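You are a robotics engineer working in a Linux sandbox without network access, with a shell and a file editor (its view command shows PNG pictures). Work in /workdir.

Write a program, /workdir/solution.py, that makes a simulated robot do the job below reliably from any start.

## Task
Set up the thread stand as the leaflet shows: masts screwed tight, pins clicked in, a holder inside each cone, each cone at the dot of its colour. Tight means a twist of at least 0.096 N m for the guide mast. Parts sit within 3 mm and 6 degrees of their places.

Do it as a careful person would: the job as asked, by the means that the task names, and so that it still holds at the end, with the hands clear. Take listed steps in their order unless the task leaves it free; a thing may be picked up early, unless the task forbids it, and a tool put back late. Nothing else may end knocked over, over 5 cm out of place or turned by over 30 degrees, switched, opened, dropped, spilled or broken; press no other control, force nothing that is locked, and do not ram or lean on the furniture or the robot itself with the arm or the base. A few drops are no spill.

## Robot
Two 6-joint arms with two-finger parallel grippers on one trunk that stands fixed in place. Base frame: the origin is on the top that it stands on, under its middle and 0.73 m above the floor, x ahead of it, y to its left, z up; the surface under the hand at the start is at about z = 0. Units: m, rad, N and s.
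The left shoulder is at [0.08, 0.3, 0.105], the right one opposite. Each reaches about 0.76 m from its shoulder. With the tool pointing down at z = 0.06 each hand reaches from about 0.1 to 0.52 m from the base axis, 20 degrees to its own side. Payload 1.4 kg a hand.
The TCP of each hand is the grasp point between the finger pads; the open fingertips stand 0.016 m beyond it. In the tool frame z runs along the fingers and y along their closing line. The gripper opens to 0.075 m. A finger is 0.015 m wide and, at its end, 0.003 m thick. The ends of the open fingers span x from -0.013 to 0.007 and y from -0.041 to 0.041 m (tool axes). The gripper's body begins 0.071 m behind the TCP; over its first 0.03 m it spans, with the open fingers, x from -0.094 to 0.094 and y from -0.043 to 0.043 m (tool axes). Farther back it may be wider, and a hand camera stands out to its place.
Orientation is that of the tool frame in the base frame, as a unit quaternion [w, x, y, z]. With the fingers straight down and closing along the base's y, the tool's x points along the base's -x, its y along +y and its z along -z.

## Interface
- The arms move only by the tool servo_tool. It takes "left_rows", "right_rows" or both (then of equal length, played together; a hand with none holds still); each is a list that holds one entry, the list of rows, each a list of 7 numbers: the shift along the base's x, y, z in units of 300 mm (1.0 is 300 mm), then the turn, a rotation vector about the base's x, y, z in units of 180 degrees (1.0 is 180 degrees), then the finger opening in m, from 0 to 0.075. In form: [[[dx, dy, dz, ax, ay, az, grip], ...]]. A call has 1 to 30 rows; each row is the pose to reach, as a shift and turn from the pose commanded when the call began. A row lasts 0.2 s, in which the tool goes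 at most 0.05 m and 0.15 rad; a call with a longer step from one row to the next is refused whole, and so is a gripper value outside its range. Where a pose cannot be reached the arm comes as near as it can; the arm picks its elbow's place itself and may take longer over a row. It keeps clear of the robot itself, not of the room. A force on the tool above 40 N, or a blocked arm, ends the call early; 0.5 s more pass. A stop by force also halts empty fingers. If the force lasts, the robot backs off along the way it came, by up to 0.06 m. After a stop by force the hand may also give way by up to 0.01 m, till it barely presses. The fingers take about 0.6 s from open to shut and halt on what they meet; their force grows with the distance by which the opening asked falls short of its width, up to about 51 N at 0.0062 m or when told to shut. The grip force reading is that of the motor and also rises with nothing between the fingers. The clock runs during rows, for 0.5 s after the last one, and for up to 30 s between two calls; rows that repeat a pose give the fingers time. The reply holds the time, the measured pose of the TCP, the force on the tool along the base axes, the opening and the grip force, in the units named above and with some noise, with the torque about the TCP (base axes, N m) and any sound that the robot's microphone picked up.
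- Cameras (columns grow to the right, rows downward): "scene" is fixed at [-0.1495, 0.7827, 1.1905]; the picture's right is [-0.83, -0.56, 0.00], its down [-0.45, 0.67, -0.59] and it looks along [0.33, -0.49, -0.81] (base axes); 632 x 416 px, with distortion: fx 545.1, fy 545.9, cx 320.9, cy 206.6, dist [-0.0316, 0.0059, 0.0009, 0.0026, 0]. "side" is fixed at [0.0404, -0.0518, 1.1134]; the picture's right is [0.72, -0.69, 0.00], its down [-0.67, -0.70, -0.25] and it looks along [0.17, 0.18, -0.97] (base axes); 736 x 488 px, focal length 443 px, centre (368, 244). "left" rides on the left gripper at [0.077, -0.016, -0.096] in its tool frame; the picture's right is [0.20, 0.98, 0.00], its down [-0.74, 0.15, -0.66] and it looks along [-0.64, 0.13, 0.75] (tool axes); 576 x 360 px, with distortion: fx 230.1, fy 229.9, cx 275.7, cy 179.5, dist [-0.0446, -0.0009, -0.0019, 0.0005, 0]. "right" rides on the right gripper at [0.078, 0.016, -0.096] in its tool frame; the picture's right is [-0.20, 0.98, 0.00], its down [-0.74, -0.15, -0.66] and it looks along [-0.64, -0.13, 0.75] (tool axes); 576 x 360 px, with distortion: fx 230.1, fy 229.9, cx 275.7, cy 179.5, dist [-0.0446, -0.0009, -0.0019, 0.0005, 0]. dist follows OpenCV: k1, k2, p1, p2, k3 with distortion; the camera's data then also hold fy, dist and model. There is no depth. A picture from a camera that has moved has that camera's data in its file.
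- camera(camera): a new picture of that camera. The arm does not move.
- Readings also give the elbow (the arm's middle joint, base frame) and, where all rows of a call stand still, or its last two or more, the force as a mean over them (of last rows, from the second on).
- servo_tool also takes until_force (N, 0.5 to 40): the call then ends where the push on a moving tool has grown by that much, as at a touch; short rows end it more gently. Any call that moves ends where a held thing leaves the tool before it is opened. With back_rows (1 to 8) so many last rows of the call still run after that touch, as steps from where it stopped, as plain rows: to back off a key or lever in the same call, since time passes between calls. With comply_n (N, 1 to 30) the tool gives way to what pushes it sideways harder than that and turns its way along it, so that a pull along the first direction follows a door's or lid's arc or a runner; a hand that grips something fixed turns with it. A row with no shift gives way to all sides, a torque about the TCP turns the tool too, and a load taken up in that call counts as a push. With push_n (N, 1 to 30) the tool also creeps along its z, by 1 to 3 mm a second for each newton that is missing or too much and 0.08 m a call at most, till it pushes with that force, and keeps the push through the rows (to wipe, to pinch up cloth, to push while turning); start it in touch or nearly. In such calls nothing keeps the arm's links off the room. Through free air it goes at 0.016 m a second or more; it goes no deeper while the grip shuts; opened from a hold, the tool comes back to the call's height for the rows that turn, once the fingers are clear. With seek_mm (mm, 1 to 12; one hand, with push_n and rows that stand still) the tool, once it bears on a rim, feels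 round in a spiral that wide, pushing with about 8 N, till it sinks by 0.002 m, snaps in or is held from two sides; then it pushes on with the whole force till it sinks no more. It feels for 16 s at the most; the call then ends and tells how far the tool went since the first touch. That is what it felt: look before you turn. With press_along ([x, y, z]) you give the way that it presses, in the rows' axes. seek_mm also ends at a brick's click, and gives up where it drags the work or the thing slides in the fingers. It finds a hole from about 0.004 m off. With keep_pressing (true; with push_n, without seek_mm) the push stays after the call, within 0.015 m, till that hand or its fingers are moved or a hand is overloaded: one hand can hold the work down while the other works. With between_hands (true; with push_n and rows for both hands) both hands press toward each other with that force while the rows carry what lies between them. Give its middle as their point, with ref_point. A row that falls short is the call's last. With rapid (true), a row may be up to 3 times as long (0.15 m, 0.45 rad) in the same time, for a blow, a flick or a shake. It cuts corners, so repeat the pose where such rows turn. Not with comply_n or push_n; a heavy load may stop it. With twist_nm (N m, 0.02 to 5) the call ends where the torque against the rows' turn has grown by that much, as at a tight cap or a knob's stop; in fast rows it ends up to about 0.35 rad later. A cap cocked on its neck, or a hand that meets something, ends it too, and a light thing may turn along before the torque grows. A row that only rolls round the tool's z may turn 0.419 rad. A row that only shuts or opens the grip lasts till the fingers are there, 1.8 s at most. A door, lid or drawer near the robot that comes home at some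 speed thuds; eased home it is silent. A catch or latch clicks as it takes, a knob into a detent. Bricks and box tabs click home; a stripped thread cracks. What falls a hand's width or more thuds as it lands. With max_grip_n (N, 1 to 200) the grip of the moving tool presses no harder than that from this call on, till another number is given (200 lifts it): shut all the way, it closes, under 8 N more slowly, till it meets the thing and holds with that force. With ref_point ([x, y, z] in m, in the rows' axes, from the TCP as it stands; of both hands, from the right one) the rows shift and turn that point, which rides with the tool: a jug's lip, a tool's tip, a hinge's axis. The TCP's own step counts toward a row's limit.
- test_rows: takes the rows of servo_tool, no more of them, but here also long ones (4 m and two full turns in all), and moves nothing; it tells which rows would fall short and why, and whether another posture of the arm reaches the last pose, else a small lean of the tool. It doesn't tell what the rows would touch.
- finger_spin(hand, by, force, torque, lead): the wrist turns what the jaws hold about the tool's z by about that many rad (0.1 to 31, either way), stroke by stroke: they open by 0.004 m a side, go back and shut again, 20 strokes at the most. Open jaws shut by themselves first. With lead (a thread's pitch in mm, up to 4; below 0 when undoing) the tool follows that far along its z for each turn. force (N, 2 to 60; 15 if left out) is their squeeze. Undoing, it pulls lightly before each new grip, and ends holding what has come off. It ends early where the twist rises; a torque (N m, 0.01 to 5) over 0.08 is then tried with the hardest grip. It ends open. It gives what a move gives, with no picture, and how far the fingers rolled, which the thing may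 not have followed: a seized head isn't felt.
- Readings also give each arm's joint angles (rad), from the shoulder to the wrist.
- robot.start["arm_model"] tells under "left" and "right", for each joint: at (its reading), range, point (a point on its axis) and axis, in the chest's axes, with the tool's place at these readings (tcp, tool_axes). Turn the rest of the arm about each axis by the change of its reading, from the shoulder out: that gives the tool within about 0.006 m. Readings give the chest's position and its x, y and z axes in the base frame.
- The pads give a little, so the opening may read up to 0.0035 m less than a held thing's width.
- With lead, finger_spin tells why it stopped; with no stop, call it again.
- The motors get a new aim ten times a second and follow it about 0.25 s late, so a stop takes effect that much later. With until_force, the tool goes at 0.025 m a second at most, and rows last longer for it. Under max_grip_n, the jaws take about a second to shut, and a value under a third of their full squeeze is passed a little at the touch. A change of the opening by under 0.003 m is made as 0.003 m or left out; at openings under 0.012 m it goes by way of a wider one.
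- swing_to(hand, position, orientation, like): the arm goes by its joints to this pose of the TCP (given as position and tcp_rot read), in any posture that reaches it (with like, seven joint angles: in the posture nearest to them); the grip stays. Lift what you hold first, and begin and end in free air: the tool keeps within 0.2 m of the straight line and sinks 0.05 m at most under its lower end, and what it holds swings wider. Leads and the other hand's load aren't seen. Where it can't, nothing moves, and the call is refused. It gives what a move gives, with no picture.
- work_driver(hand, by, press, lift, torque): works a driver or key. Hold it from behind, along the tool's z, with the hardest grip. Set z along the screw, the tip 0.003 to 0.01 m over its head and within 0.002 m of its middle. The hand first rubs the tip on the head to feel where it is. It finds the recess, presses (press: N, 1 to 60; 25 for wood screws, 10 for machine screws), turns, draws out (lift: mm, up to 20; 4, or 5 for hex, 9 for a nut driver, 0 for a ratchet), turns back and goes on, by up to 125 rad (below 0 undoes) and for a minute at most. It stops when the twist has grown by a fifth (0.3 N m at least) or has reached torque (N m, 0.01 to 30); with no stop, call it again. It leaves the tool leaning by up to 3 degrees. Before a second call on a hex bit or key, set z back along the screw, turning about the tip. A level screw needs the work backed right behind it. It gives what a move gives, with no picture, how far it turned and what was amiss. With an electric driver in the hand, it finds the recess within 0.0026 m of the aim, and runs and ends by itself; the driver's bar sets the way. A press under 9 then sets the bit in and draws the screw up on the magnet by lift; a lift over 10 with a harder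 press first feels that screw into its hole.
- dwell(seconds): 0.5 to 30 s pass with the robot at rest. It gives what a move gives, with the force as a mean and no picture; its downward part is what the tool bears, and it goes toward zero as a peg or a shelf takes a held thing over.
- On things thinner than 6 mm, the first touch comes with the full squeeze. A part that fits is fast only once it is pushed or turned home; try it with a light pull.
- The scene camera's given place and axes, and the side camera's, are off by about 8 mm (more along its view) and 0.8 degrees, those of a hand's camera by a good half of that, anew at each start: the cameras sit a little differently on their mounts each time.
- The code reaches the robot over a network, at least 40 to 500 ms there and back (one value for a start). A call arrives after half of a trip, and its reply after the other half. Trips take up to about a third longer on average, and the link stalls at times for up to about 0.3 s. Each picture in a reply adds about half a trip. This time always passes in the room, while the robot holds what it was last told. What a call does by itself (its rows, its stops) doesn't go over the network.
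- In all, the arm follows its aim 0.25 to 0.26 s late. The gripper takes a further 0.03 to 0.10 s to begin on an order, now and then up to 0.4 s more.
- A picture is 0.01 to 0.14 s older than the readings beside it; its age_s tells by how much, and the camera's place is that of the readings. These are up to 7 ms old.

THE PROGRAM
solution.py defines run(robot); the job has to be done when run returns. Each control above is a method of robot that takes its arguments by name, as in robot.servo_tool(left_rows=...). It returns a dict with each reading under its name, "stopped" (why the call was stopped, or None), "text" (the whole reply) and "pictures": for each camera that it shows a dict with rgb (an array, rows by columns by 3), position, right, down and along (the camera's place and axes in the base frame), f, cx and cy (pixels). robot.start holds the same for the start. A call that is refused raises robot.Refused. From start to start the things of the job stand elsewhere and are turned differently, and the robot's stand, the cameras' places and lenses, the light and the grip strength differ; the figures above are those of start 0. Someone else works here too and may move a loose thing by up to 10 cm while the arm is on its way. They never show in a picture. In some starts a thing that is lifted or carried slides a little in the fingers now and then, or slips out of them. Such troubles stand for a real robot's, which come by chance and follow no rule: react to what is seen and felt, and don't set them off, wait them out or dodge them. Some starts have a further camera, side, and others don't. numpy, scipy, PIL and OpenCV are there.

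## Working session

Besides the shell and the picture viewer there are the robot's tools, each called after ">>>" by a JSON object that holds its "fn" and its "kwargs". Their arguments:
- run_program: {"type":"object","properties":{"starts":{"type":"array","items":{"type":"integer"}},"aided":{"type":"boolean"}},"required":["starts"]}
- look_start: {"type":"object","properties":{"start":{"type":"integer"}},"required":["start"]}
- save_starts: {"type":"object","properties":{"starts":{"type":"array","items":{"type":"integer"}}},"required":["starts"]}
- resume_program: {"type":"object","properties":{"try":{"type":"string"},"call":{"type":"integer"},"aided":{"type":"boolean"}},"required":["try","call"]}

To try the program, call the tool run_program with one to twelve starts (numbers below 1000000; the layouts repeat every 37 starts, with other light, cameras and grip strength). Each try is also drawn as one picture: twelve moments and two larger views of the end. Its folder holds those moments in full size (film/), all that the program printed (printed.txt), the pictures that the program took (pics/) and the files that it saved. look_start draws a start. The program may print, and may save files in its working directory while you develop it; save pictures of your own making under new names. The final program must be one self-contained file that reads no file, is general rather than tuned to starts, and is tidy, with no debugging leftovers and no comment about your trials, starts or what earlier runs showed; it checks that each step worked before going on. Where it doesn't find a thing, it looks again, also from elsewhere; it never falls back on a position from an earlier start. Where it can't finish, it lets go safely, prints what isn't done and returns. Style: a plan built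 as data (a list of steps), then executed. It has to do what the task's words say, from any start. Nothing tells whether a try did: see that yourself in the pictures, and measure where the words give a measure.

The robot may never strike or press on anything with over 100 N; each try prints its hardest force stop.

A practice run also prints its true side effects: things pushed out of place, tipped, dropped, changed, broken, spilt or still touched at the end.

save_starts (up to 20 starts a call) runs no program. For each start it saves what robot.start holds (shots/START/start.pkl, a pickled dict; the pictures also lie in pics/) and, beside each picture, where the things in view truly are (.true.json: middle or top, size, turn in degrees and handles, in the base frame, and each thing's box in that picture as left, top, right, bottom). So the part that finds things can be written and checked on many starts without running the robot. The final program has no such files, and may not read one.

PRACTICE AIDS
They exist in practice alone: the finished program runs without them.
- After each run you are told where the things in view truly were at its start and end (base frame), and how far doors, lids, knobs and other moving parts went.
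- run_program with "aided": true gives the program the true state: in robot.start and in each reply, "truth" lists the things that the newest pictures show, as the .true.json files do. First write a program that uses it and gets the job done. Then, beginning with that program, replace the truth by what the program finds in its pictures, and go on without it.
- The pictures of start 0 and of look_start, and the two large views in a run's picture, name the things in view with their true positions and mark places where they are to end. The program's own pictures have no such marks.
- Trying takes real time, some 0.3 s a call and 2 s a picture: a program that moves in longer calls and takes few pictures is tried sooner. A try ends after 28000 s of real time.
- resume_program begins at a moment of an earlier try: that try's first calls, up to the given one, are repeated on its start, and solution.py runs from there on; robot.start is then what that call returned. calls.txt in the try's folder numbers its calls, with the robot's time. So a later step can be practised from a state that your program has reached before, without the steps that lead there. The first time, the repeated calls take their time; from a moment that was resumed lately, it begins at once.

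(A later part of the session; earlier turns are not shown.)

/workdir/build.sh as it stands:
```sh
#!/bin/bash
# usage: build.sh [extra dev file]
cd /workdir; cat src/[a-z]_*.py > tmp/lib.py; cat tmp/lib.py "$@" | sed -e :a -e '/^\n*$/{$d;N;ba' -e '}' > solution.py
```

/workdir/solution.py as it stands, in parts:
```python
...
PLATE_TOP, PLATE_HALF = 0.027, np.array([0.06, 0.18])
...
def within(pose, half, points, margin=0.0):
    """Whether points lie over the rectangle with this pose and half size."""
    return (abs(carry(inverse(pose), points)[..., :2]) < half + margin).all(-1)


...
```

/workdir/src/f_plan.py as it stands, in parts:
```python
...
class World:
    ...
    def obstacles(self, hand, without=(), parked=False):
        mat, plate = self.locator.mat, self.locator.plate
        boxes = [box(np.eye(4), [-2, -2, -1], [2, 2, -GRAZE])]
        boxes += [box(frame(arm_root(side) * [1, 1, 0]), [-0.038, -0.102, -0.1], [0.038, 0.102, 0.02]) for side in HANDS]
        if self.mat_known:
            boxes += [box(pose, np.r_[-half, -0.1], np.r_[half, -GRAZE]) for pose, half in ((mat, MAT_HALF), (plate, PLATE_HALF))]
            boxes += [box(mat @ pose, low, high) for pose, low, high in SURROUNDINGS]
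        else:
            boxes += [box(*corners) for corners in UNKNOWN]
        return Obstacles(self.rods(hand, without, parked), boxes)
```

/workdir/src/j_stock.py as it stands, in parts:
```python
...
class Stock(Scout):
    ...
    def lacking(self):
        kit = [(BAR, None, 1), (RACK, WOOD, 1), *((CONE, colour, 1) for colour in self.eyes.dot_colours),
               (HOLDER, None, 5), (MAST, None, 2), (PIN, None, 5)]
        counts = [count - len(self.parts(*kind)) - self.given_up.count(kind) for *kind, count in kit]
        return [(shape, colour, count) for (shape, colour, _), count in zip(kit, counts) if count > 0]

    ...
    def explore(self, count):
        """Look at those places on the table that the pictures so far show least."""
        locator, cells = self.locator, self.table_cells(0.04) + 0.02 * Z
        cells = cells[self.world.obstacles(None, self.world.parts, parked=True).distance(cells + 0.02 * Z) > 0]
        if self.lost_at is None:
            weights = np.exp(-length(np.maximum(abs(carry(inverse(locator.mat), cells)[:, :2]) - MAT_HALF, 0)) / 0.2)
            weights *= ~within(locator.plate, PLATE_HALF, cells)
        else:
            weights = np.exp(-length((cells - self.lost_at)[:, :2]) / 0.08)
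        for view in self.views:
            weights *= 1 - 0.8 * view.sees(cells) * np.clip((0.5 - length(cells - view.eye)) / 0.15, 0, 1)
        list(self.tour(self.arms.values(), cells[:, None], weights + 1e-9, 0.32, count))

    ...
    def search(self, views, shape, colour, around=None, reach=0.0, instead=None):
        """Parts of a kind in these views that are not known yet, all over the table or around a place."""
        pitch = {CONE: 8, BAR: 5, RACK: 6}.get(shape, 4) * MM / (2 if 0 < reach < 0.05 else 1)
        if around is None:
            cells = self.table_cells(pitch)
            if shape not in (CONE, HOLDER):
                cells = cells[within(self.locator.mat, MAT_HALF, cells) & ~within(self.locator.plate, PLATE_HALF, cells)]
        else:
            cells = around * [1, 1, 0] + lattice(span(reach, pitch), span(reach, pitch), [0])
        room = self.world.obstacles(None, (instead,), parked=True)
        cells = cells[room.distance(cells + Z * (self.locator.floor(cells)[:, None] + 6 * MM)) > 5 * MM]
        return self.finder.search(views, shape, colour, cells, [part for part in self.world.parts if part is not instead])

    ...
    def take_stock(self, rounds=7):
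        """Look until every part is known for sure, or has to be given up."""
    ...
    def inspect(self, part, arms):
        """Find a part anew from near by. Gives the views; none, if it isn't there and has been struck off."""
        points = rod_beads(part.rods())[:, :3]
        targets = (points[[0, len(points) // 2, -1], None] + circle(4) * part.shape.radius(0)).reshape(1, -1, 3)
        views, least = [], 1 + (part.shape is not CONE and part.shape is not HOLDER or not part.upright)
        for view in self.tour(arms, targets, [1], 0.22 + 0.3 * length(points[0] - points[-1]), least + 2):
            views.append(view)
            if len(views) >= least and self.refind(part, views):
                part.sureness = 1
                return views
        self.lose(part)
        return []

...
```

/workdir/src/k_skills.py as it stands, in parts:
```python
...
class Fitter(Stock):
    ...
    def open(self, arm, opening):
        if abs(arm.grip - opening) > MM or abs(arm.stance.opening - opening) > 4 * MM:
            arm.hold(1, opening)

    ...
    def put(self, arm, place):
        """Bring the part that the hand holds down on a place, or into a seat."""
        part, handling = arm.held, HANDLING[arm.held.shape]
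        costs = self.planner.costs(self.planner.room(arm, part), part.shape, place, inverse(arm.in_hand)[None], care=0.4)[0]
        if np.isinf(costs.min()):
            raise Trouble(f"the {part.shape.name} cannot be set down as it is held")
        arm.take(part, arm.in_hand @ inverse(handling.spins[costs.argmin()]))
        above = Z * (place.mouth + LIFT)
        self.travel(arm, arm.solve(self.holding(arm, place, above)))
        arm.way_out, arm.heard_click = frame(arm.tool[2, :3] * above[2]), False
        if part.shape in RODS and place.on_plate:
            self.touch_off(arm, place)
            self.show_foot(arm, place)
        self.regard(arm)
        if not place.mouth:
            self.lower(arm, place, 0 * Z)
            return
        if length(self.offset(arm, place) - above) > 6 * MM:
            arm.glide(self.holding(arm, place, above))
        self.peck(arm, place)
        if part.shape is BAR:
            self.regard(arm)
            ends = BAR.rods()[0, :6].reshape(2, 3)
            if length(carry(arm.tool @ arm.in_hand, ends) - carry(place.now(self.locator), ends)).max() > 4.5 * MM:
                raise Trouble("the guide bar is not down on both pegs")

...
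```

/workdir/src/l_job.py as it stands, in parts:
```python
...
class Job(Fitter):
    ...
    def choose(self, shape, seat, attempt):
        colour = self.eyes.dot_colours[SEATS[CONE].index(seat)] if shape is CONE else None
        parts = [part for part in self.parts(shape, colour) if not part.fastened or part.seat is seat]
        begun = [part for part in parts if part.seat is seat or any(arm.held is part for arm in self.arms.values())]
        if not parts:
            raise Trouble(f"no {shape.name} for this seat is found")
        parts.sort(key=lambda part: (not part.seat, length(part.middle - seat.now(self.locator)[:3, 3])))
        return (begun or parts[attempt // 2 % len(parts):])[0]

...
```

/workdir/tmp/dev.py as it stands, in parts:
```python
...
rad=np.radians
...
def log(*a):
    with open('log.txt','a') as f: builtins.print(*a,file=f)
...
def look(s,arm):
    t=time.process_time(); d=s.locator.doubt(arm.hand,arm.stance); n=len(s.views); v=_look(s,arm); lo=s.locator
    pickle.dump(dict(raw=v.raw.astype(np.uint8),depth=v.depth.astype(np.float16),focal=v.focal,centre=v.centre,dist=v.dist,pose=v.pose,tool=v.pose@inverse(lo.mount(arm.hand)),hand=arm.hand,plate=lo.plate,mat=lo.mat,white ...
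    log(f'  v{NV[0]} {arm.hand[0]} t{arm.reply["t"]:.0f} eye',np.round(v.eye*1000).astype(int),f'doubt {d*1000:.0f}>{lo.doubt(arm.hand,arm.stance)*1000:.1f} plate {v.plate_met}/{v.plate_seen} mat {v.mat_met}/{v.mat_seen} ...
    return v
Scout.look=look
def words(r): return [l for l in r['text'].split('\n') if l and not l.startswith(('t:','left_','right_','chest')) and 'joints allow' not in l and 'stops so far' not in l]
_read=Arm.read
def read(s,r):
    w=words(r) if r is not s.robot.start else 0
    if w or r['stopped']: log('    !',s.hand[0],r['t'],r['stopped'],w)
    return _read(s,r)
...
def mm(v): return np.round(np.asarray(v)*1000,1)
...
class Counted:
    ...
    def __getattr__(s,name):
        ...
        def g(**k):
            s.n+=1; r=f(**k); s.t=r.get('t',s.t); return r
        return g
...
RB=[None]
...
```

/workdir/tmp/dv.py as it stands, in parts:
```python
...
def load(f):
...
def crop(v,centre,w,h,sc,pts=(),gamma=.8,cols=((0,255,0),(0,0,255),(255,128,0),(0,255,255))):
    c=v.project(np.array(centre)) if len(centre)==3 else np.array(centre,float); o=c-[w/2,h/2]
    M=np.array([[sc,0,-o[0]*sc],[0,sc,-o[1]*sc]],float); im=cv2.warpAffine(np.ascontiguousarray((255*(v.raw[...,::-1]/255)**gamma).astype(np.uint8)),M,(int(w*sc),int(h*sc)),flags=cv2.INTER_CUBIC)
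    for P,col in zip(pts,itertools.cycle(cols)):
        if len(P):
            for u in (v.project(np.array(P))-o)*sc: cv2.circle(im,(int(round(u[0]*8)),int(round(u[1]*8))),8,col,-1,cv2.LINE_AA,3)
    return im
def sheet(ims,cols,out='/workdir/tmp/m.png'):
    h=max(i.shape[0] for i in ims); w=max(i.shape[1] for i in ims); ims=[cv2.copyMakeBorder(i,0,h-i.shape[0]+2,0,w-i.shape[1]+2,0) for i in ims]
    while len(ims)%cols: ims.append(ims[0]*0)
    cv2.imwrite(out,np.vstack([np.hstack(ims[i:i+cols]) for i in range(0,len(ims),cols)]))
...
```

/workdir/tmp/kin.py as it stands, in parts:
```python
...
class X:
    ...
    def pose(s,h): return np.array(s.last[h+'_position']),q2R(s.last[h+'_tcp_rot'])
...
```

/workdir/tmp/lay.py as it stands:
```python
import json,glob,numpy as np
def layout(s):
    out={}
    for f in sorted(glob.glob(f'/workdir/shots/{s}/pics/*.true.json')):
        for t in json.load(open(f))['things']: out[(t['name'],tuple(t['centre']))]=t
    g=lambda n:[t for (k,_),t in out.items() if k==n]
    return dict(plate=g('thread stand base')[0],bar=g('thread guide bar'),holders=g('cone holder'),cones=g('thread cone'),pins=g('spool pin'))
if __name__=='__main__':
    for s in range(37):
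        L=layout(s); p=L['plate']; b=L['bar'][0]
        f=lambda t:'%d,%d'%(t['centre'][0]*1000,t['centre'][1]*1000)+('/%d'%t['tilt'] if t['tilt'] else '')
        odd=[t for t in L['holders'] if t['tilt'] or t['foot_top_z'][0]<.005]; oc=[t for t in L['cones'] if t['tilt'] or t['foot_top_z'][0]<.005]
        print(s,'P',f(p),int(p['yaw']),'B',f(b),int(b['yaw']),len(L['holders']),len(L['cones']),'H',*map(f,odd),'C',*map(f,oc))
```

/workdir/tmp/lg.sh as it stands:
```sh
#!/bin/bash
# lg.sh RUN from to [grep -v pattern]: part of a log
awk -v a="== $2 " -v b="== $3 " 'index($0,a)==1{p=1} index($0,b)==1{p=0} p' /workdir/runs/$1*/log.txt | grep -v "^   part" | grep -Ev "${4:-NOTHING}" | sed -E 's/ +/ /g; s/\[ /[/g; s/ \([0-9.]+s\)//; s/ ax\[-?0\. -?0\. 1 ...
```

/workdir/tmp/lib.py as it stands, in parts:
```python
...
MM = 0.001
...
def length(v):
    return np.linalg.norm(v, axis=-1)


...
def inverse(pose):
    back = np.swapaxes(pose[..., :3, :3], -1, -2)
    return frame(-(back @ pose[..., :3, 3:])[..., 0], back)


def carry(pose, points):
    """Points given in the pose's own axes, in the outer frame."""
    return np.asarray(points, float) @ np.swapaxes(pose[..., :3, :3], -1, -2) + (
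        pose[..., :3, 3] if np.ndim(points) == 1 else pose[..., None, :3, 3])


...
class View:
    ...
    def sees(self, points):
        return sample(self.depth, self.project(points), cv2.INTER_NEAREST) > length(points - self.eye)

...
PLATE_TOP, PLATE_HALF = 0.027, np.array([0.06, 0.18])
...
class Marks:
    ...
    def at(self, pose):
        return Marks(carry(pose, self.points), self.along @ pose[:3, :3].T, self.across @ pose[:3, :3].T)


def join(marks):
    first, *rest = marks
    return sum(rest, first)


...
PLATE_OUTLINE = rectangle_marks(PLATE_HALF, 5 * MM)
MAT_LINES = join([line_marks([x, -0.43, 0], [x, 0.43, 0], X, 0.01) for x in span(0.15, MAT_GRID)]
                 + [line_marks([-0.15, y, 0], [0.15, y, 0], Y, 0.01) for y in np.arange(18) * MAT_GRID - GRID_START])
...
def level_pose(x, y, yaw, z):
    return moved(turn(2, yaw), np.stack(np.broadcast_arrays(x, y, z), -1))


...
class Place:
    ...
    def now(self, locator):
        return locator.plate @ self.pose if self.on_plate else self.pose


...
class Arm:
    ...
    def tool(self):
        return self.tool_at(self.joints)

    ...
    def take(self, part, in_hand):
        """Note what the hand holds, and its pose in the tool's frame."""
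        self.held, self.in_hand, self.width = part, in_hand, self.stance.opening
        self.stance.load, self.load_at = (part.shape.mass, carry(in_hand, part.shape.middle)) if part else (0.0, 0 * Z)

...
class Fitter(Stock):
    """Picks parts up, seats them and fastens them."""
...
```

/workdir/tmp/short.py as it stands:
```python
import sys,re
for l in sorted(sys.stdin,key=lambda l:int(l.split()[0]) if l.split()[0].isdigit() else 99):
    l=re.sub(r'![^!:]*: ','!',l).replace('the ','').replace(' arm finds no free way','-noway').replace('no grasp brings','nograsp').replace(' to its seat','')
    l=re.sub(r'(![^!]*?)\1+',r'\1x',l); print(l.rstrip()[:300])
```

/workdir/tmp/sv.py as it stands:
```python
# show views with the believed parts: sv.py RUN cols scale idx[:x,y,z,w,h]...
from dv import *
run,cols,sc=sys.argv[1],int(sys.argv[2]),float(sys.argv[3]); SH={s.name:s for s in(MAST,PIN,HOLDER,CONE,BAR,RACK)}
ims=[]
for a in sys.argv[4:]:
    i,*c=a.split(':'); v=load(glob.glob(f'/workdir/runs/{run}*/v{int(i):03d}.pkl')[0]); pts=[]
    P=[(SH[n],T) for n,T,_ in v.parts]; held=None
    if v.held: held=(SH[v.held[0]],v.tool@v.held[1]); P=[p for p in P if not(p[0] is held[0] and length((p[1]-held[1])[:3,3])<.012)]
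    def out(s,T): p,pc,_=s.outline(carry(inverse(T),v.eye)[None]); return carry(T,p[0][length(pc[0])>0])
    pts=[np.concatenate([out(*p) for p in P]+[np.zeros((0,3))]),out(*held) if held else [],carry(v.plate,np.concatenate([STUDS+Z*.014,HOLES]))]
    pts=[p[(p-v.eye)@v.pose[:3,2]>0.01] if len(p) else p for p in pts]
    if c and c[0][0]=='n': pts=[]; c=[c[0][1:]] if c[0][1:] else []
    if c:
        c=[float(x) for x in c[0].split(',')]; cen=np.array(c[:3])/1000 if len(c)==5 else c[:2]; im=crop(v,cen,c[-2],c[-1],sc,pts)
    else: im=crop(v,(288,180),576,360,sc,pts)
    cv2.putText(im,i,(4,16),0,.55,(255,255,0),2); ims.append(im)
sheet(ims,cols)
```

```bash
cd /workdir; python3 - <<'E'
f='src/k_skills.py'; s=open(f).read()
s=s.replace("if length(carry(arm.tool @ arm.in_hand, ends) - carry(place.now(self.locator), ends)).max() > 4.5 * MM:","if length(carry(inverse(place.now(self.locator)) @ arm.tool @ arm.in_hand, ends)[:, :2] - ends[:, :2]).max() > 4 * MM:")
open(f,'w').write(s)
E
./build.sh tmp/dev.py; tmp/lg.sh 031_start13 0 1 | cut -c1-110
```

```text
== 0 find the base plate and the parts call 0 t0 real 0 cpu 0
 v0 l t11 eye [67 102 379] doubt 353>4.8 plate 258/258 mat 0/30 
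 v1 l t14 eye [104 43 286] doubt 17>2.7 plate 274/274 mat 145/180 
 v2 l t20 eye [279 283 329] doubt 26>4.9 plate 313/313 mat 83/100 
 v3 l t25 eye [115 205 272] doubt 4>2.4 plate 261/261 mat 91/122 
 v4 l t29 eye [244 -145 286] doubt 6>2.8 plate 240/240 mat 102/119 
 v5 r t38 eye [192 -51 295] doubt 57>3.2 plate 236/236 mat 76/95 
 v6 r t41 eye [132 -80 262] doubt 13>2.5 plate 270/270 mat 118/141 
 v7 r t45 eye [91 129 281] doubt 9>3.4 plate 263/264 mat 104/129 
 v8 r t52 eye [380 -51 288] doubt 12>6.6 plate 127/134 mat 1/82 
 v9 r t55 eye [274 -228 289] doubt 8>5.0 plate 239/239 mat 0/113 
 v10 l t66 eye [342 417 273] doubt 11>9.9 plate 0/0 mat 39/48 
 v11 r t76 eye [258 -211 312] doubt 9>6.1 plate 0/0 mat 93/99 
 v12 l t86 eye [85 467 299] doubt 8>7.8 plate 0/6 mat 124/141 
 v13 l t91 eye [-114 528 310] doubt 10>9.7 plate 0/0 mat 0/0 
 v14 l t97 eye [336 376 335] doubt 8>7.5 plate 0/0 mat 232/253 
 v15 r t105 eye [265 -222 297] doubt 6>6.1 plate 0/0 mat 8/20 
 v16 r t117 eye [168 -28 286] doubt 6>6.6 plate 0/0 mat 0/0 
 v17 l t131 eye [254 596 268] doubt 9>5.5 plate 58/68 mat 146/155 
 [49 t131] add guide bar[423.1 99.2 15.1] s0.69
 [49 t131] add rack of pins[455.3 -216. 9. ] hue36 s0.61
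 [49 t131] add pin[457.6 -306. 9. ] s0.55
 [49 t131] add pin[456.4 -261. 9. ] s0.55
 [49 t131] add pin[455.3 -216. 9. ] s0.55
 [49 t131] add pin[454.1 -171. 9. ] s0.55
 [49 t131] add pin[453. -126. 9.] s0.55
 [49 t131] add cone[355.3 411.9 9. ] hue-88 s0.77
 [49 t131] add cone[508.4 511.6 10.1] ax[-4. -2. 100.] hue-1 s0.63
 [49 t131] add cone[275. 331.2 9. ] hue-142 s0.71
 [49 t131] add cone[226.8 442.8 9. ] hue140 s0.73
 [49 t131] add cone[523.2 384. 10.6] ax[-7. -2. 100.] hue52 s0.65
 [49 t131] add holder[364.9 -225.6 9. ] s0.78
 [49 t131] add holder[209.8 -278.7 9.5] ax[-2. -4. 100.] s0.76
 [49 t131] add holder[271.2 -159.8 9. ] s0.69
 [49 t131] add holder[333.6 -169.6 9. ] s0.62
 [49 t131] add holder[100.2 -331.3 0. ] s0.46
 [49 t131] add mast[483.1 169.6 9. ] s0.60
 [49 t131] add mast[486.4 29.7 9. ] s0.58
 [49 t131] inspect holder[100.2 -331.3 0. ] s0.46
 [49 t131] lose holder[100.2 -331.3 0. ] s0.46
 inspect -> 0 holder[100.2 -331.3 0. ] s0.46
 v18 r t153 eye [288 -299 251] doubt 5>4.4 plate 0/0 mat 63/68 
 v19 l t160 eye [301 464 264] doubt 5>4.4 plate 0/0 mat 97/100 
 v20 r t169 eye [420 -444 304] doubt 6>5.5 plate 0/0 mat 128/134 
 [58 t169] add holder[100.2 -330.9 0. ] s0.46
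 [58 t169] inspect holder[100.2 -330.9 0. ] s0.46
 [58 t169] lose holder[100.2 -330.9 0. ] s0.46
 inspect -> 0 holder[100.2 -330.9 0. ] s0.46
 v21 l t180 eye [439 517 288] doubt 5>5.3 plate 0/0 mat 9/13 
 v22 r t188 eye [313 -318 278] doubt 5>5.2 plate 0/0 mat 0/2 
 v23 r t194 eye [-58 -402 306] doubt 7>7.1 plate 0/0 mat 0/0 
 [66 t194] add holder[114.9 -127.4 0. ] s0.43
 [66 t194] inspect holder[114.9 -127.4 0. ] s0.43
 [66 t194] lose holder[114.9 -127.4 0. ] s0.43
 inspect -> 0 holder[114.9 -127.4 0. ] s0.43
 v24 r t204 eye [357 -309 315] doubt 5>4.6 plate 0/0 mat 134/137 
 v25 l t215 eye [-105 291 316] doubt 5>4.7 plate 32/32 mat 0/0 
 v26 l t224 eye [-110 -94 314] doubt 5>5.0 plate 19/25 mat 0/0 
 [74 t224] add holder[124.6 -129.1 12.9] ax[-90. 41. -14.] s0.40
 [74 t224] inspect holder[124.6 -129.1 12.9] ax[-90. 41. -14.] s0.40
 [74 t224] lose holder[124.6 -129.1 12.9] ax[-90. 41. -14.] s0.40
 inspect -> 0 holder[124.6 -129.1 12.9] ax[-90. 41. -14.] s0.40
 v27 r t237 eye [389 -366 286] doubt 5>4.8 plate 0/0 mat 80/82 
 v28 l t245 eye [276 150 301] doubt 3>2.4 plate 46/46 mat 254/263 
 v29 l t251 eye [515 376 356] doubt 4>3.8 plate 0/0 mat 201/203 
 [82 t251] add holder[124.5 -129.1 12.9] ax[-90. 42. -14.] s0.40
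 [82 t251] inspect holder[124.5 -129.1 12.9] ax[-90. 42. -14.] s0.40
 [82 t251] lose holder[124.5 -129.1 12.9] ax[-90. 42. -14.] s0.40
 inspect -> 0 holder[124.5 -129.1 12.9] ax[-90. 42. -14.] s0.40
 v30 r t261 eye [159 -246 292] doubt 4>4.2 plate 0/0 mat 72/76 
 v31 l t272 eye [235 574 322] doubt 4>4.4 plate 0/0 mat 41/44 
 v32 l t276 eye [82 599 302] doubt 5>4.9 plate 0/0 mat 0/0 
 [91 t276] add holder[124.5 -129.2 12.9] ax[-90. 42. -14.] s0.40
 [91 t276] inspect holder[124.5 -129.2 12.9] ax[-90. 42. -14.] s0.40
 [91 t276] lose holder[124.5 -129.2 12.9] ax[-90. 42. -14.] s0.40
 inspect -> 0 holder[124.5 -129.2 12.9] ax[-90. 42. -14.] s0.40
 v33 r t288 eye [535 -320 277] doubt 5>5.4 plate 0/0 mat 0/0 
 v34 r t292 eye [399 -81 335] doubt 4>3.6 plate 12/12 mat 214/216 
 v35 r t295 eye [158 -89 310] doubt 3>2.4 plate 168/168 mat 170/187 
 [98 t295] add holder[115.3 -126.3 0. ] s0.41
 [98 t295] inspect holder[115.3 -126.3 0. ] s0.41
 [98 t295] lose holder[115.3 -126.3 0. ] s0.41
 inspect -> 0 holder[115.3 -126.3 0. ] s0.41
 v36 l t305 eye [339 257 262] doubt 2>2.5 plate 0/0 mat 126/137 
 v37 l t310 eye [24 -9 319] doubt 3>2.7 plate 175/175 mat 75/76 
 v38 r t320 eye [423 -234 265] doubt 3>3.7 plate 0/0 mat 0/0 
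```

```bash
cd /workdir/tmp; cat > vw.py <<'E'
# which views of a run see a point: vw.py RUN x y z [last]
from dv import *
p=np.array(sys.argv[2:5],float)/1000; out=[]
for f in sorted(glob.glob(f'/workdir/runs/{sys.argv[1]}*/v*.pkl'))[:int((sys.argv[5:] or [999])[0])]:
    v=load(f)
    if v.sees(p[None])[0] and (p-v.eye)@v.pose[:3,2]>0 and length(p-v.eye)<.5: out.append(f"{int(f[-7:-4])}:{','.join(sys.argv[2:5])},70,70")
print(' '.join(out))
E
A=$(python3 vw.py 031_start13 115 -127 14 39); echo $A; python3 sv.py 031_start13 6 3.5 $A
```

```text
9:115,-127,14,70,70 37:115,-127,14,70,70
```

View /workdir/tmp/m.png

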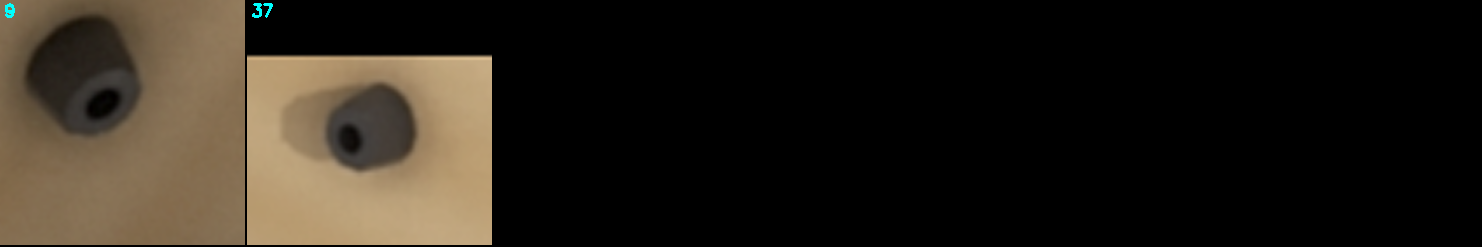

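```bash
cd /workdir/tmp; cat > sm.py <<'E'
# views with mat lines: sm.py RUN cols scale idx...
from dv import *
ims=[]
for i in sys.argv[4:]:
    v=load(glob.glob(f'/workdir/runs/{sys.argv[1]}*/v{int(i):03d}.pkl')[0])
    pts=[MAT_LINES.at(v.mat).points if v.mat is not None else [],PLATE_OUTLINE.at(v.plate).points]
    pts=[p[v.sees(p)&((p-v.eye)@v.pose[:3,2]>0.01)] if len(p) else p for p in pts]
    im=crop(v,(288,180),576,360,float(sys.argv[3]),pts); cv2.putText(im,i,(4,16),0,.55,(255,255,0),2); ims.append(im)
sheet(ims,int(sys.argv[2]))
E
python3 sm.py 031_start13 2 1.3 7 8 9 11
```

```text
(no output)
```

View /workdir/tmp/m.png

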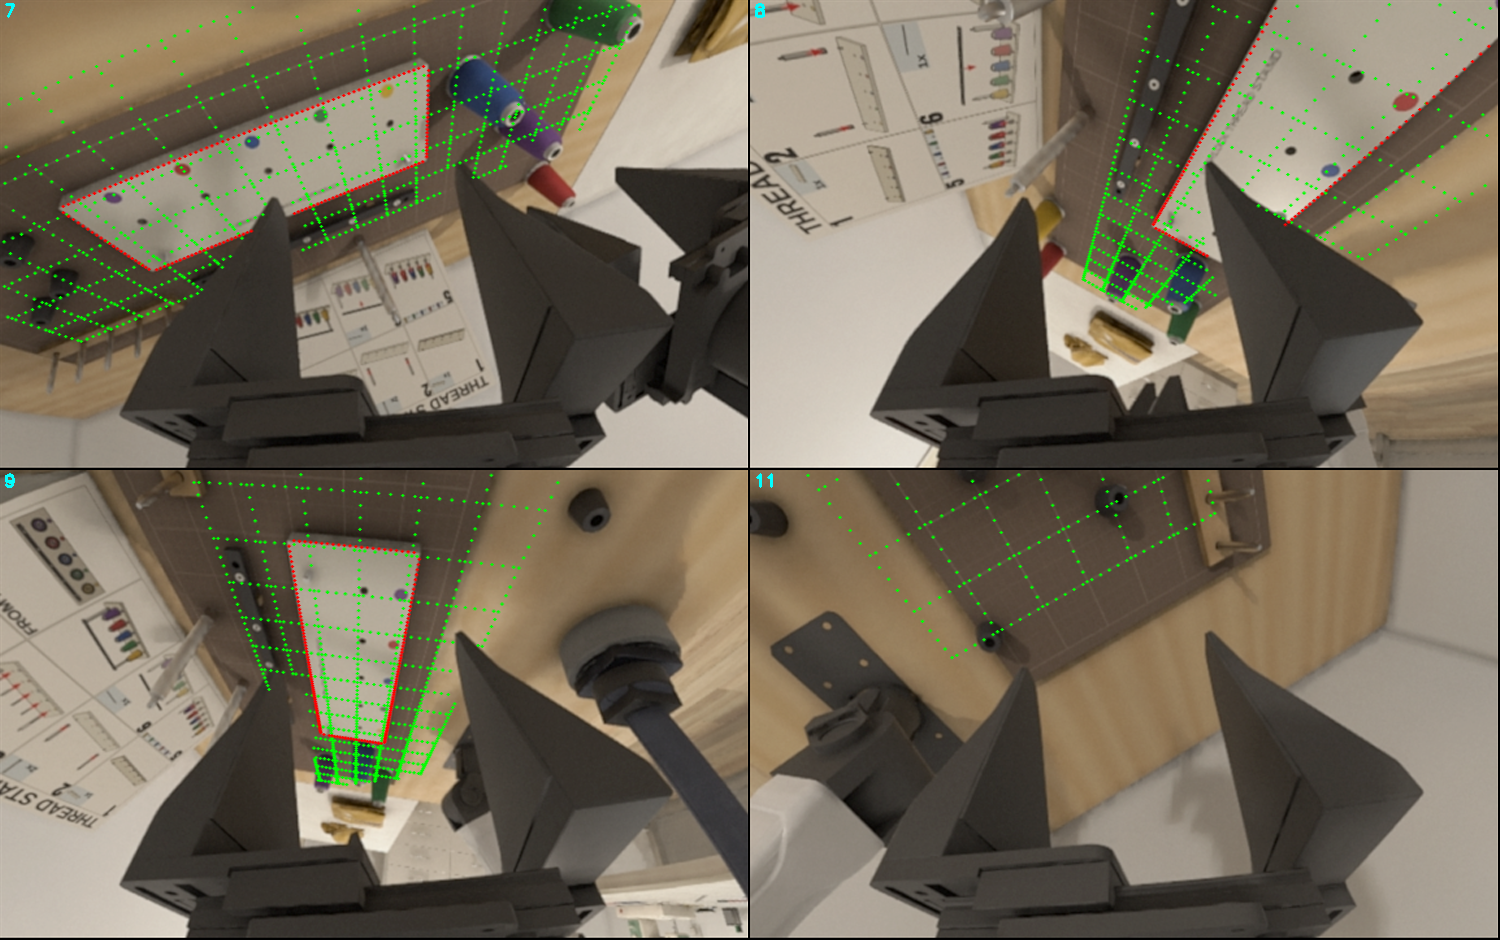

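```bash
cd /workdir; cat > tmp/ed.py <<'E'
def sub(f,a,b,n=1):
    f='/workdir/'+f; s=open(f).read(); assert s.count(a)>=1,(f,a); assert n==0 or s.count(a)==n,(f,a,s.count(a)); open(f,'w').write(s.replace(a,b))
def between(f,a,b,new):
    f='/workdir/'+f; s=open(f).read(); i=s.index(a); j=s.index(b,i) if b else len(s); open(f,'w').write(s[:i]+new+s[j:])
E
cd tmp; python3 - <<'E'
from ed import *
f='src/j_stock.py'
sub(f,"0.22 + 0.3 * length(points[0] - points[-1])","self.lid + 0.11 + 0.3 * length(points[0] - points[-1])")
sub(f,"+ 6 * MM)) > 5 * MM]","+ 6 * MM)) > 7.5 * MM]")
sub(f,'''            weights *= ~within(locator.plate, PLATE_HALF, cells)
''','''            weights *= ~within(locator.plate, PLATE_HALF, cells)
            kin = [part.middle for shape, _, _ in self.lacking() for part in self.parts(shape)] if self.world.parts else []
            if kin:
                weights *= 0.1 + np.exp(-length(cells[:, None] - kin).min(1) / 0.15)
''')
sub(f,'''        """Look at those places on the table that the pictures so far show least."""''','''        """Look at those places on the table that the pictures so far show least.

        What is lacking is expected near where it was lost, or else near others of its kind.
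        """''')
sub('src/f_plan.py',"[-0.038, -0.102, -0.1], [0.038, 0.102, 0.02]","[-0.041, -0.102, -0.1], [0.041, 0.102, 0.02]")
f='src/l_job.py'
sub(f,'''        parts = [part for part in self.parts(shape, colour) if not part.fastened or part.seat is seat]
''','''        if [shape, colour] in self.given_up and attempt % 3 == 1:
            self.given_up.remove([shape, colour])
            self.take_stock()
        parts = [part for part in self.parts(shape, colour) if not part.fastened or part.seat is seat]
''')
E
cd ..; echo "dict(halt=0)" > tmp/cfg.txt; ./build.sh tmp/dev.py; python3 -c "import ast;ast.parse(open('solution.py').read())"; cat tmp/dry2.py | head -120; cat tmp/par.sh
```

```text
# kinematic dry run of the whole job on true layouts: python3 dry2.py start...
import sys; args=sys.argv[1:]; sys.argv=sys.argv[:1]
exec(open('/workdir/tmp/dry.py').read()); globals().update({k:v for k,v in G.items() if k not in('R','run','__name__')})
def stock(s,rounds=0):
    if s.world.parts: return
    lo=s.locator; M=lo.mat; F=s.finder; s.eyes.dot_colours=np.arange(5)+1j
    s.add(Part(BAR,M@frame([.06,0,.008])@turn(2,np.pi/2),sureness=1)); s.add(Part(RACK,M@frame([.09,-.315,0])@turn(2,np.pi/2),WOOD,sureness=1))
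    for y in(-.07,.07): s.add(Part(MAST,M@frame([.125,y,0]),sureness=1))
    perm=s.chance.permutation(5)
    for sh,name in((HOLDER,'holders'),(CONE,'cones')):
        for i,t in enumerate(L[name]):
            A=turn(2,np.pi if 0<t['tilt']<40 else np.random.default_rng(SEED).uniform(0,7))@turn(1,np.radians(t['tilt'])) if t['tilt'] else np.eye(4)
            s.add(Part(sh,F.rested(sh,np.array([t['centre']]),A[None])[0],s.eyes.dot_colours[perm[i]] if sh is CONE else None,sureness=1))
def survey(s):
    take_in(s.eyes,View(s.robot.st['pictures']['left']),'left',s.arms['left'].stance); s.eyes.whites['right']=np.ones(3); s.world.mat_known=True; stock(s); s.lid=TALLEST_LOOSE
    for a in s.arms.values(): a.anchor(); a.glide(leaning_tool(a.hand,a.tool[:3,3]+[-.06,0,.08],.35),.02); a.rest=FOLDED
    for a in s.arms.values(): s.choose_rest(a)
G['STIFFNESS']=G['STIFFNESS']*1e3; Stock.survey=survey; Stock.take_stock=stock; Stock.refind=lambda *a:True; Stock.look=lambda s,a: type('V',(),dict(pose=s.locator.camera(a.hand,a.stance),eye=s.locator.camera(a.hand,a.stance)[:3,3]))
Fitter.watch=lambda *a:0; Fitter.regard=lambda *a:0; Fitter.click=lambda *a:0
def close(s,arm,w,q): arm.hold(1,w)
Fitter.close=close
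_r=R.reply
def reply(s):
    r=_r(s); 
    for h in s.T: r[h+'_moment']=[0,0,1. if s.g[h]<.02 else 0]
    return r
R.reply=reply
_pick=Fitter.pick; OUT=[]
def pick(s,arm,part,grip,v):
    OUT.append(f"{part.shape.name[0].upper() if part.upright else part.shape.name[0]}{arm.hand[0]}{np.degrees(np.arctan2(-grip[2,0],-grip[2,2])):.0f}"); _pick(s,arm,part,grip,v)
Fitter.pick=pick
_rel=Fitter.release
def release(s,arm,place,*a): OUT[-1]+='' if place.on_plate and arm.held.shape is not PIN or a and a[0] else '~'; _rel(s,arm,place,*a)
Fitter.release=release
_sc=Planner.screwing
def screwing(s,m):
    a,g,d=_sc(s,m); OUT.append(f"[{a.hand[0]}{np.degrees(np.arctan2(-g[0,2,0],-g[0,2,2])):.0f}/{len(g)-1}]"); return a,g,d
Planner.screwing=screwing
if os.environ.get('ODD'):
    _i=Job.install
    def install(s,attempt,shape,rank):
        if shape in(MAST,PIN) or shape is not BAR and rank<4:
            seat=s.seat(shape,rank); P=[p for p in s.parts(shape) if not p.fastened]; p=max(P,key=lambda p:p.axis[2]); odd=[q for q in P if q is not p]
            if shape is CONE:
                c=s.eyes.dot_colours[SEATS[CONE].index(seat)]; o=s.parts(CONE,c)[0]; o.colour,p.colour=p.colour,c
            p.seat=seat; p.local=seat.pose; p.pose=seat.now(s.locator); p.fastened=True; return
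        if shape is not BAR: _i(s,attempt,shape,rank)
    for st in PLAN:
        if st.action is _i: st.action=install
for n in args:
    L=lay.layout(int(n)%37); SEED=int(n); t=time.time(); r=R(int(n)%37); OUT.clear(); G['print']=lambda *a: OUT.append('!'+a[0]) if 'set up' not in a[0] else 0
    G['run'](r); print(n,'calls',r.n,'cpu',round(time.time()-t),*OUT,flush=True)
#!/bin/bash
export OMP_NUM_THREADS=1 OPENBLAS_NUM_THREADS=1
A=(); B=(); i=0; for n in "$@"; do if ((i++%2)); then A+=($n); else B+=($n); fi; done
python3 /workdir/tmp/dry2.py ${A[@]} > /tmp/d0.txt 2>&1 & python3 /workdir/tmp/dry2.py ${B[@]} > /tmp/d1.txt 2>&1; wait; cat /tmp/d0.txt /tmp/d1.txt | python3 /workdir/tmp/short.py
```

```bash
cd /workdir/tmp; timeout 500 ./par.sh 25 8
```

```text
Traceback (most recent call last):
  File "/workdir/tmp/short.py", line 2, in <module>
    for l in sorted(sys.stdin,key=lambda l:int(l.split()[0]) if l.split()[0].isdigit() else 99):
             ~~~~~~^^^^^^^^^^^^^^^^^^^^^^^^^^^^^^^^^^^^^^^^^^^^^^^^^^^^^^^^^^^^^^^^^^^^^^^^^^^^
  File "/workdir/tmp/short.py", line 2, in <lambda>
    for l in sorted(sys.stdin,key=lambda l:int(l.split()[0]) if l.split()[0].isdigit() else 99):
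                                                                ~~~~~~~~~^^^
IndexError: list index out of range
```

```bash
cd /workdir/tmp; tail -8 /tmp/d0.txt; cat dry.py; cat short.py
```

```text
    self.survey()
    ~~~~~~~~~~~^^
  File "/workdir/tmp/dry2.py", line 15, in survey
    take_in(s.eyes,View(s.robot.st['pictures']['left']),'left',s.arms['left'].stance); s.eyes.whites['right']=np.ones(3); s.world.mat_known=True; stock(s); s.lid=TALLEST_LOOSE
                        ~~~~~~~~~~^^^^^^^^^^^^
TypeError: 'function' object is not subscriptable

8 calls 1 cpu 0
# kinematic dry run of solution.py on true layouts: python3 dry.py start...
import sys,os,pickle,runpy,numpy as np,time
sys.path.insert(0,'/workdir/tmp'); import lay
from scipy.spatial.transform import Rotation
os.makedirs('/tmp/dry',exist_ok=True); os.chdir('/tmp/dry')
G=runpy.run_path('/workdir/solution.py'); G=G['run'].__globals__
class R:
    class Refused(Exception): pass
    def __init__(s,n):
        s.st=pickle.load(open(f'/workdir/shots/{n}/start.pkl','rb')); s.T={h:G['read_pose'](s.st,h) for h in('left','right')}; s.g={h:.075 for h in s.T}; s.t=0; s.n=0; s.start=s.reply()
    def reply(s):
        r=dict(s.st,stopped=None,text='t:',t=s.t); s.n+=1
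        for h,T in s.T.items():
            x=Rotation.from_matrix(T[:3,:3]).as_quat(); r[h+'_position']=T[:3,3].tolist(); r[h+'_tcp_rot']=[x[3],*x[:3]]; r[h+'_grip_width']=s.g[h]
        return r
    def servo_tool(s,**k):
        for h in s.T:
            if h+'_rows' in k: r=np.array(k[h+'_rows'][0]); s.T[h]=G['nudge'](s.T[h],r[-1,:6]*([.3]*3+[np.pi]*3)); s.g[h]=r[-1,6]; s.t+=.2*len(r)+.7
        return s.reply()
    def swing_to(s,hand,position,orientation,like): return s.reply()
    def dwell(s,**k): return s.reply()
    def camera(s,camera): return dict(pictures=s.st['pictures'])
def take_in(s,view,hand,stance,*a):
    lo=s.locator; p=L['plate']; b=L['bar'][0]; lo.state[lo.at['plate']]=[*p['centre'][:2],np.radians(p['yaw']+90)]
    lo.mat=G['level_pose'](*b['centre'][:2],np.radians(b['yaw']+90),.009)@G['frame']([-.06,0,0]); s.whites[hand]=np.ones(3)
    view.pose=lo.camera(hand,stance); view.plate_seen=view.plate_met=view.mat_seen=view.mat_met=0; return True
G['Eyes'].take_in=take_in; G['Locator'].centre_mat=lambda *a:0; G['FRICTION_LAG']*=1e-3
for n in sys.argv[1:]:
    L=lay.layout(int(n)); t=time.time(); r=R(int(n)); G['run'](r); print('start',n,'calls',r.n,'t',round(r.t),'cpu',round(time.time()-t))
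import sys,re
for l in sorted(sys.stdin,key=lambda l:int(l.split()[0]) if l.split()[0].isdigit() else 99):
    l=re.sub(r'![^!:]*: ','!',l).replace('the ','').replace(' arm finds no free way','-noway').replace('no grasp brings','nograsp').replace(' to its seat','')
    l=re.sub(r'(![^!]*?)\1+',r'\1x',l); print(l.rstrip()[:300])
```

```bash
cd /workdir/tmp; sed -i "s#runpy.run_path('/workdir/solution.py')#runpy.run_path('/workdir/tmp/lib.py')#" dry.py; sed -i 's/if l.split()\[0\].isdigit() else 99/if (l.split() or [""])[0].isdigit() else 99/' short.py
python3 - <<'E'
s=open('dry2.py').read()
s=s.replace("Fitter.watch=lambda *a:0;","""_to=Fitter.touch_off
def touch_off(s,arm,seat):
    h=arm.in_hand; _to(s,arm,seat); arm.take(arm.held,h)
Fitter.touch_off=touch_off
Fitter.watch=lambda *a:0;""")
open('dry2.py','w').write(s)
E
timeout 550 ./par.sh 25 8
```

```text
8 calls 339 cpu 21 Ml18 [l0/18] Ml18 [l0/18] Pl54 Pl32 Pl32 Pr32 Pr54 Hl0 Hl0 Hl0 Hl30 Hr-10 Cl10 Cl18 Cl18 Cl10 cl-66~ Cl10 Gr40
25 calls 337 cpu 23 Ml18 [l0/18] Ml26 [r12/18] Pl40 Pr32 Pr16 Pr16 Pr0 Hl-10 Hl0 Hl20 Hr10 Hr10 Cl-15 Cl18 Cl18 Cl18 Cl-15 Gl24
```

```bash
cd /workdir; python3 - <<'E'
s=open('tmp/dev.py').read()
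s=s.replace("s.n+=1; r=f(**k); s.t=r.get('t',s.t); return r","s.n+=1; r=f(**k); s.t=r.get('t',s.t); s.truth=r.get('truth'); return r")
s=s.replace("    return v\nScout.look=look","    try: truths(s,arm)\n    except Exception as e: log('   truth?',repr(e))\n    return v\nScout.look=look")
s=s.replace("def words(r):","""TP=[None]
def truths(s,arm):
    T=getattr(RB[0],'truth',None) or []; T=T['things'] if isinstance(T,dict) else T
    for t in T:
        if t['name']=='thread stand base': TP[0]=level_pose(*t['centre'][:2],rad(t['yaw']+90),PLATE_TOP)
    if TP[0] is None or not arm.held: return
    m=carry(inverse(s.locator.plate),carry(arm.tool@arm.in_hand,arm.held.shape.middle))
    near=[(t['name'].split()[-1],mm(carry(inverse(TP[0]),np.array(t['centre']))),t['tilt']) for t in T if t['name']!='thread stand base']
    log('      truth: held believed',mm(m),*[f'{n}{np.round(c)}t{tl}' for n,c,tl in near if length(c[:2]-mm(m)[:2])<25])
def words(r):""")
open('tmp/dev.py','w').write(s)
E
./build.sh tmp/dev.py
```

```text
(no output)
```

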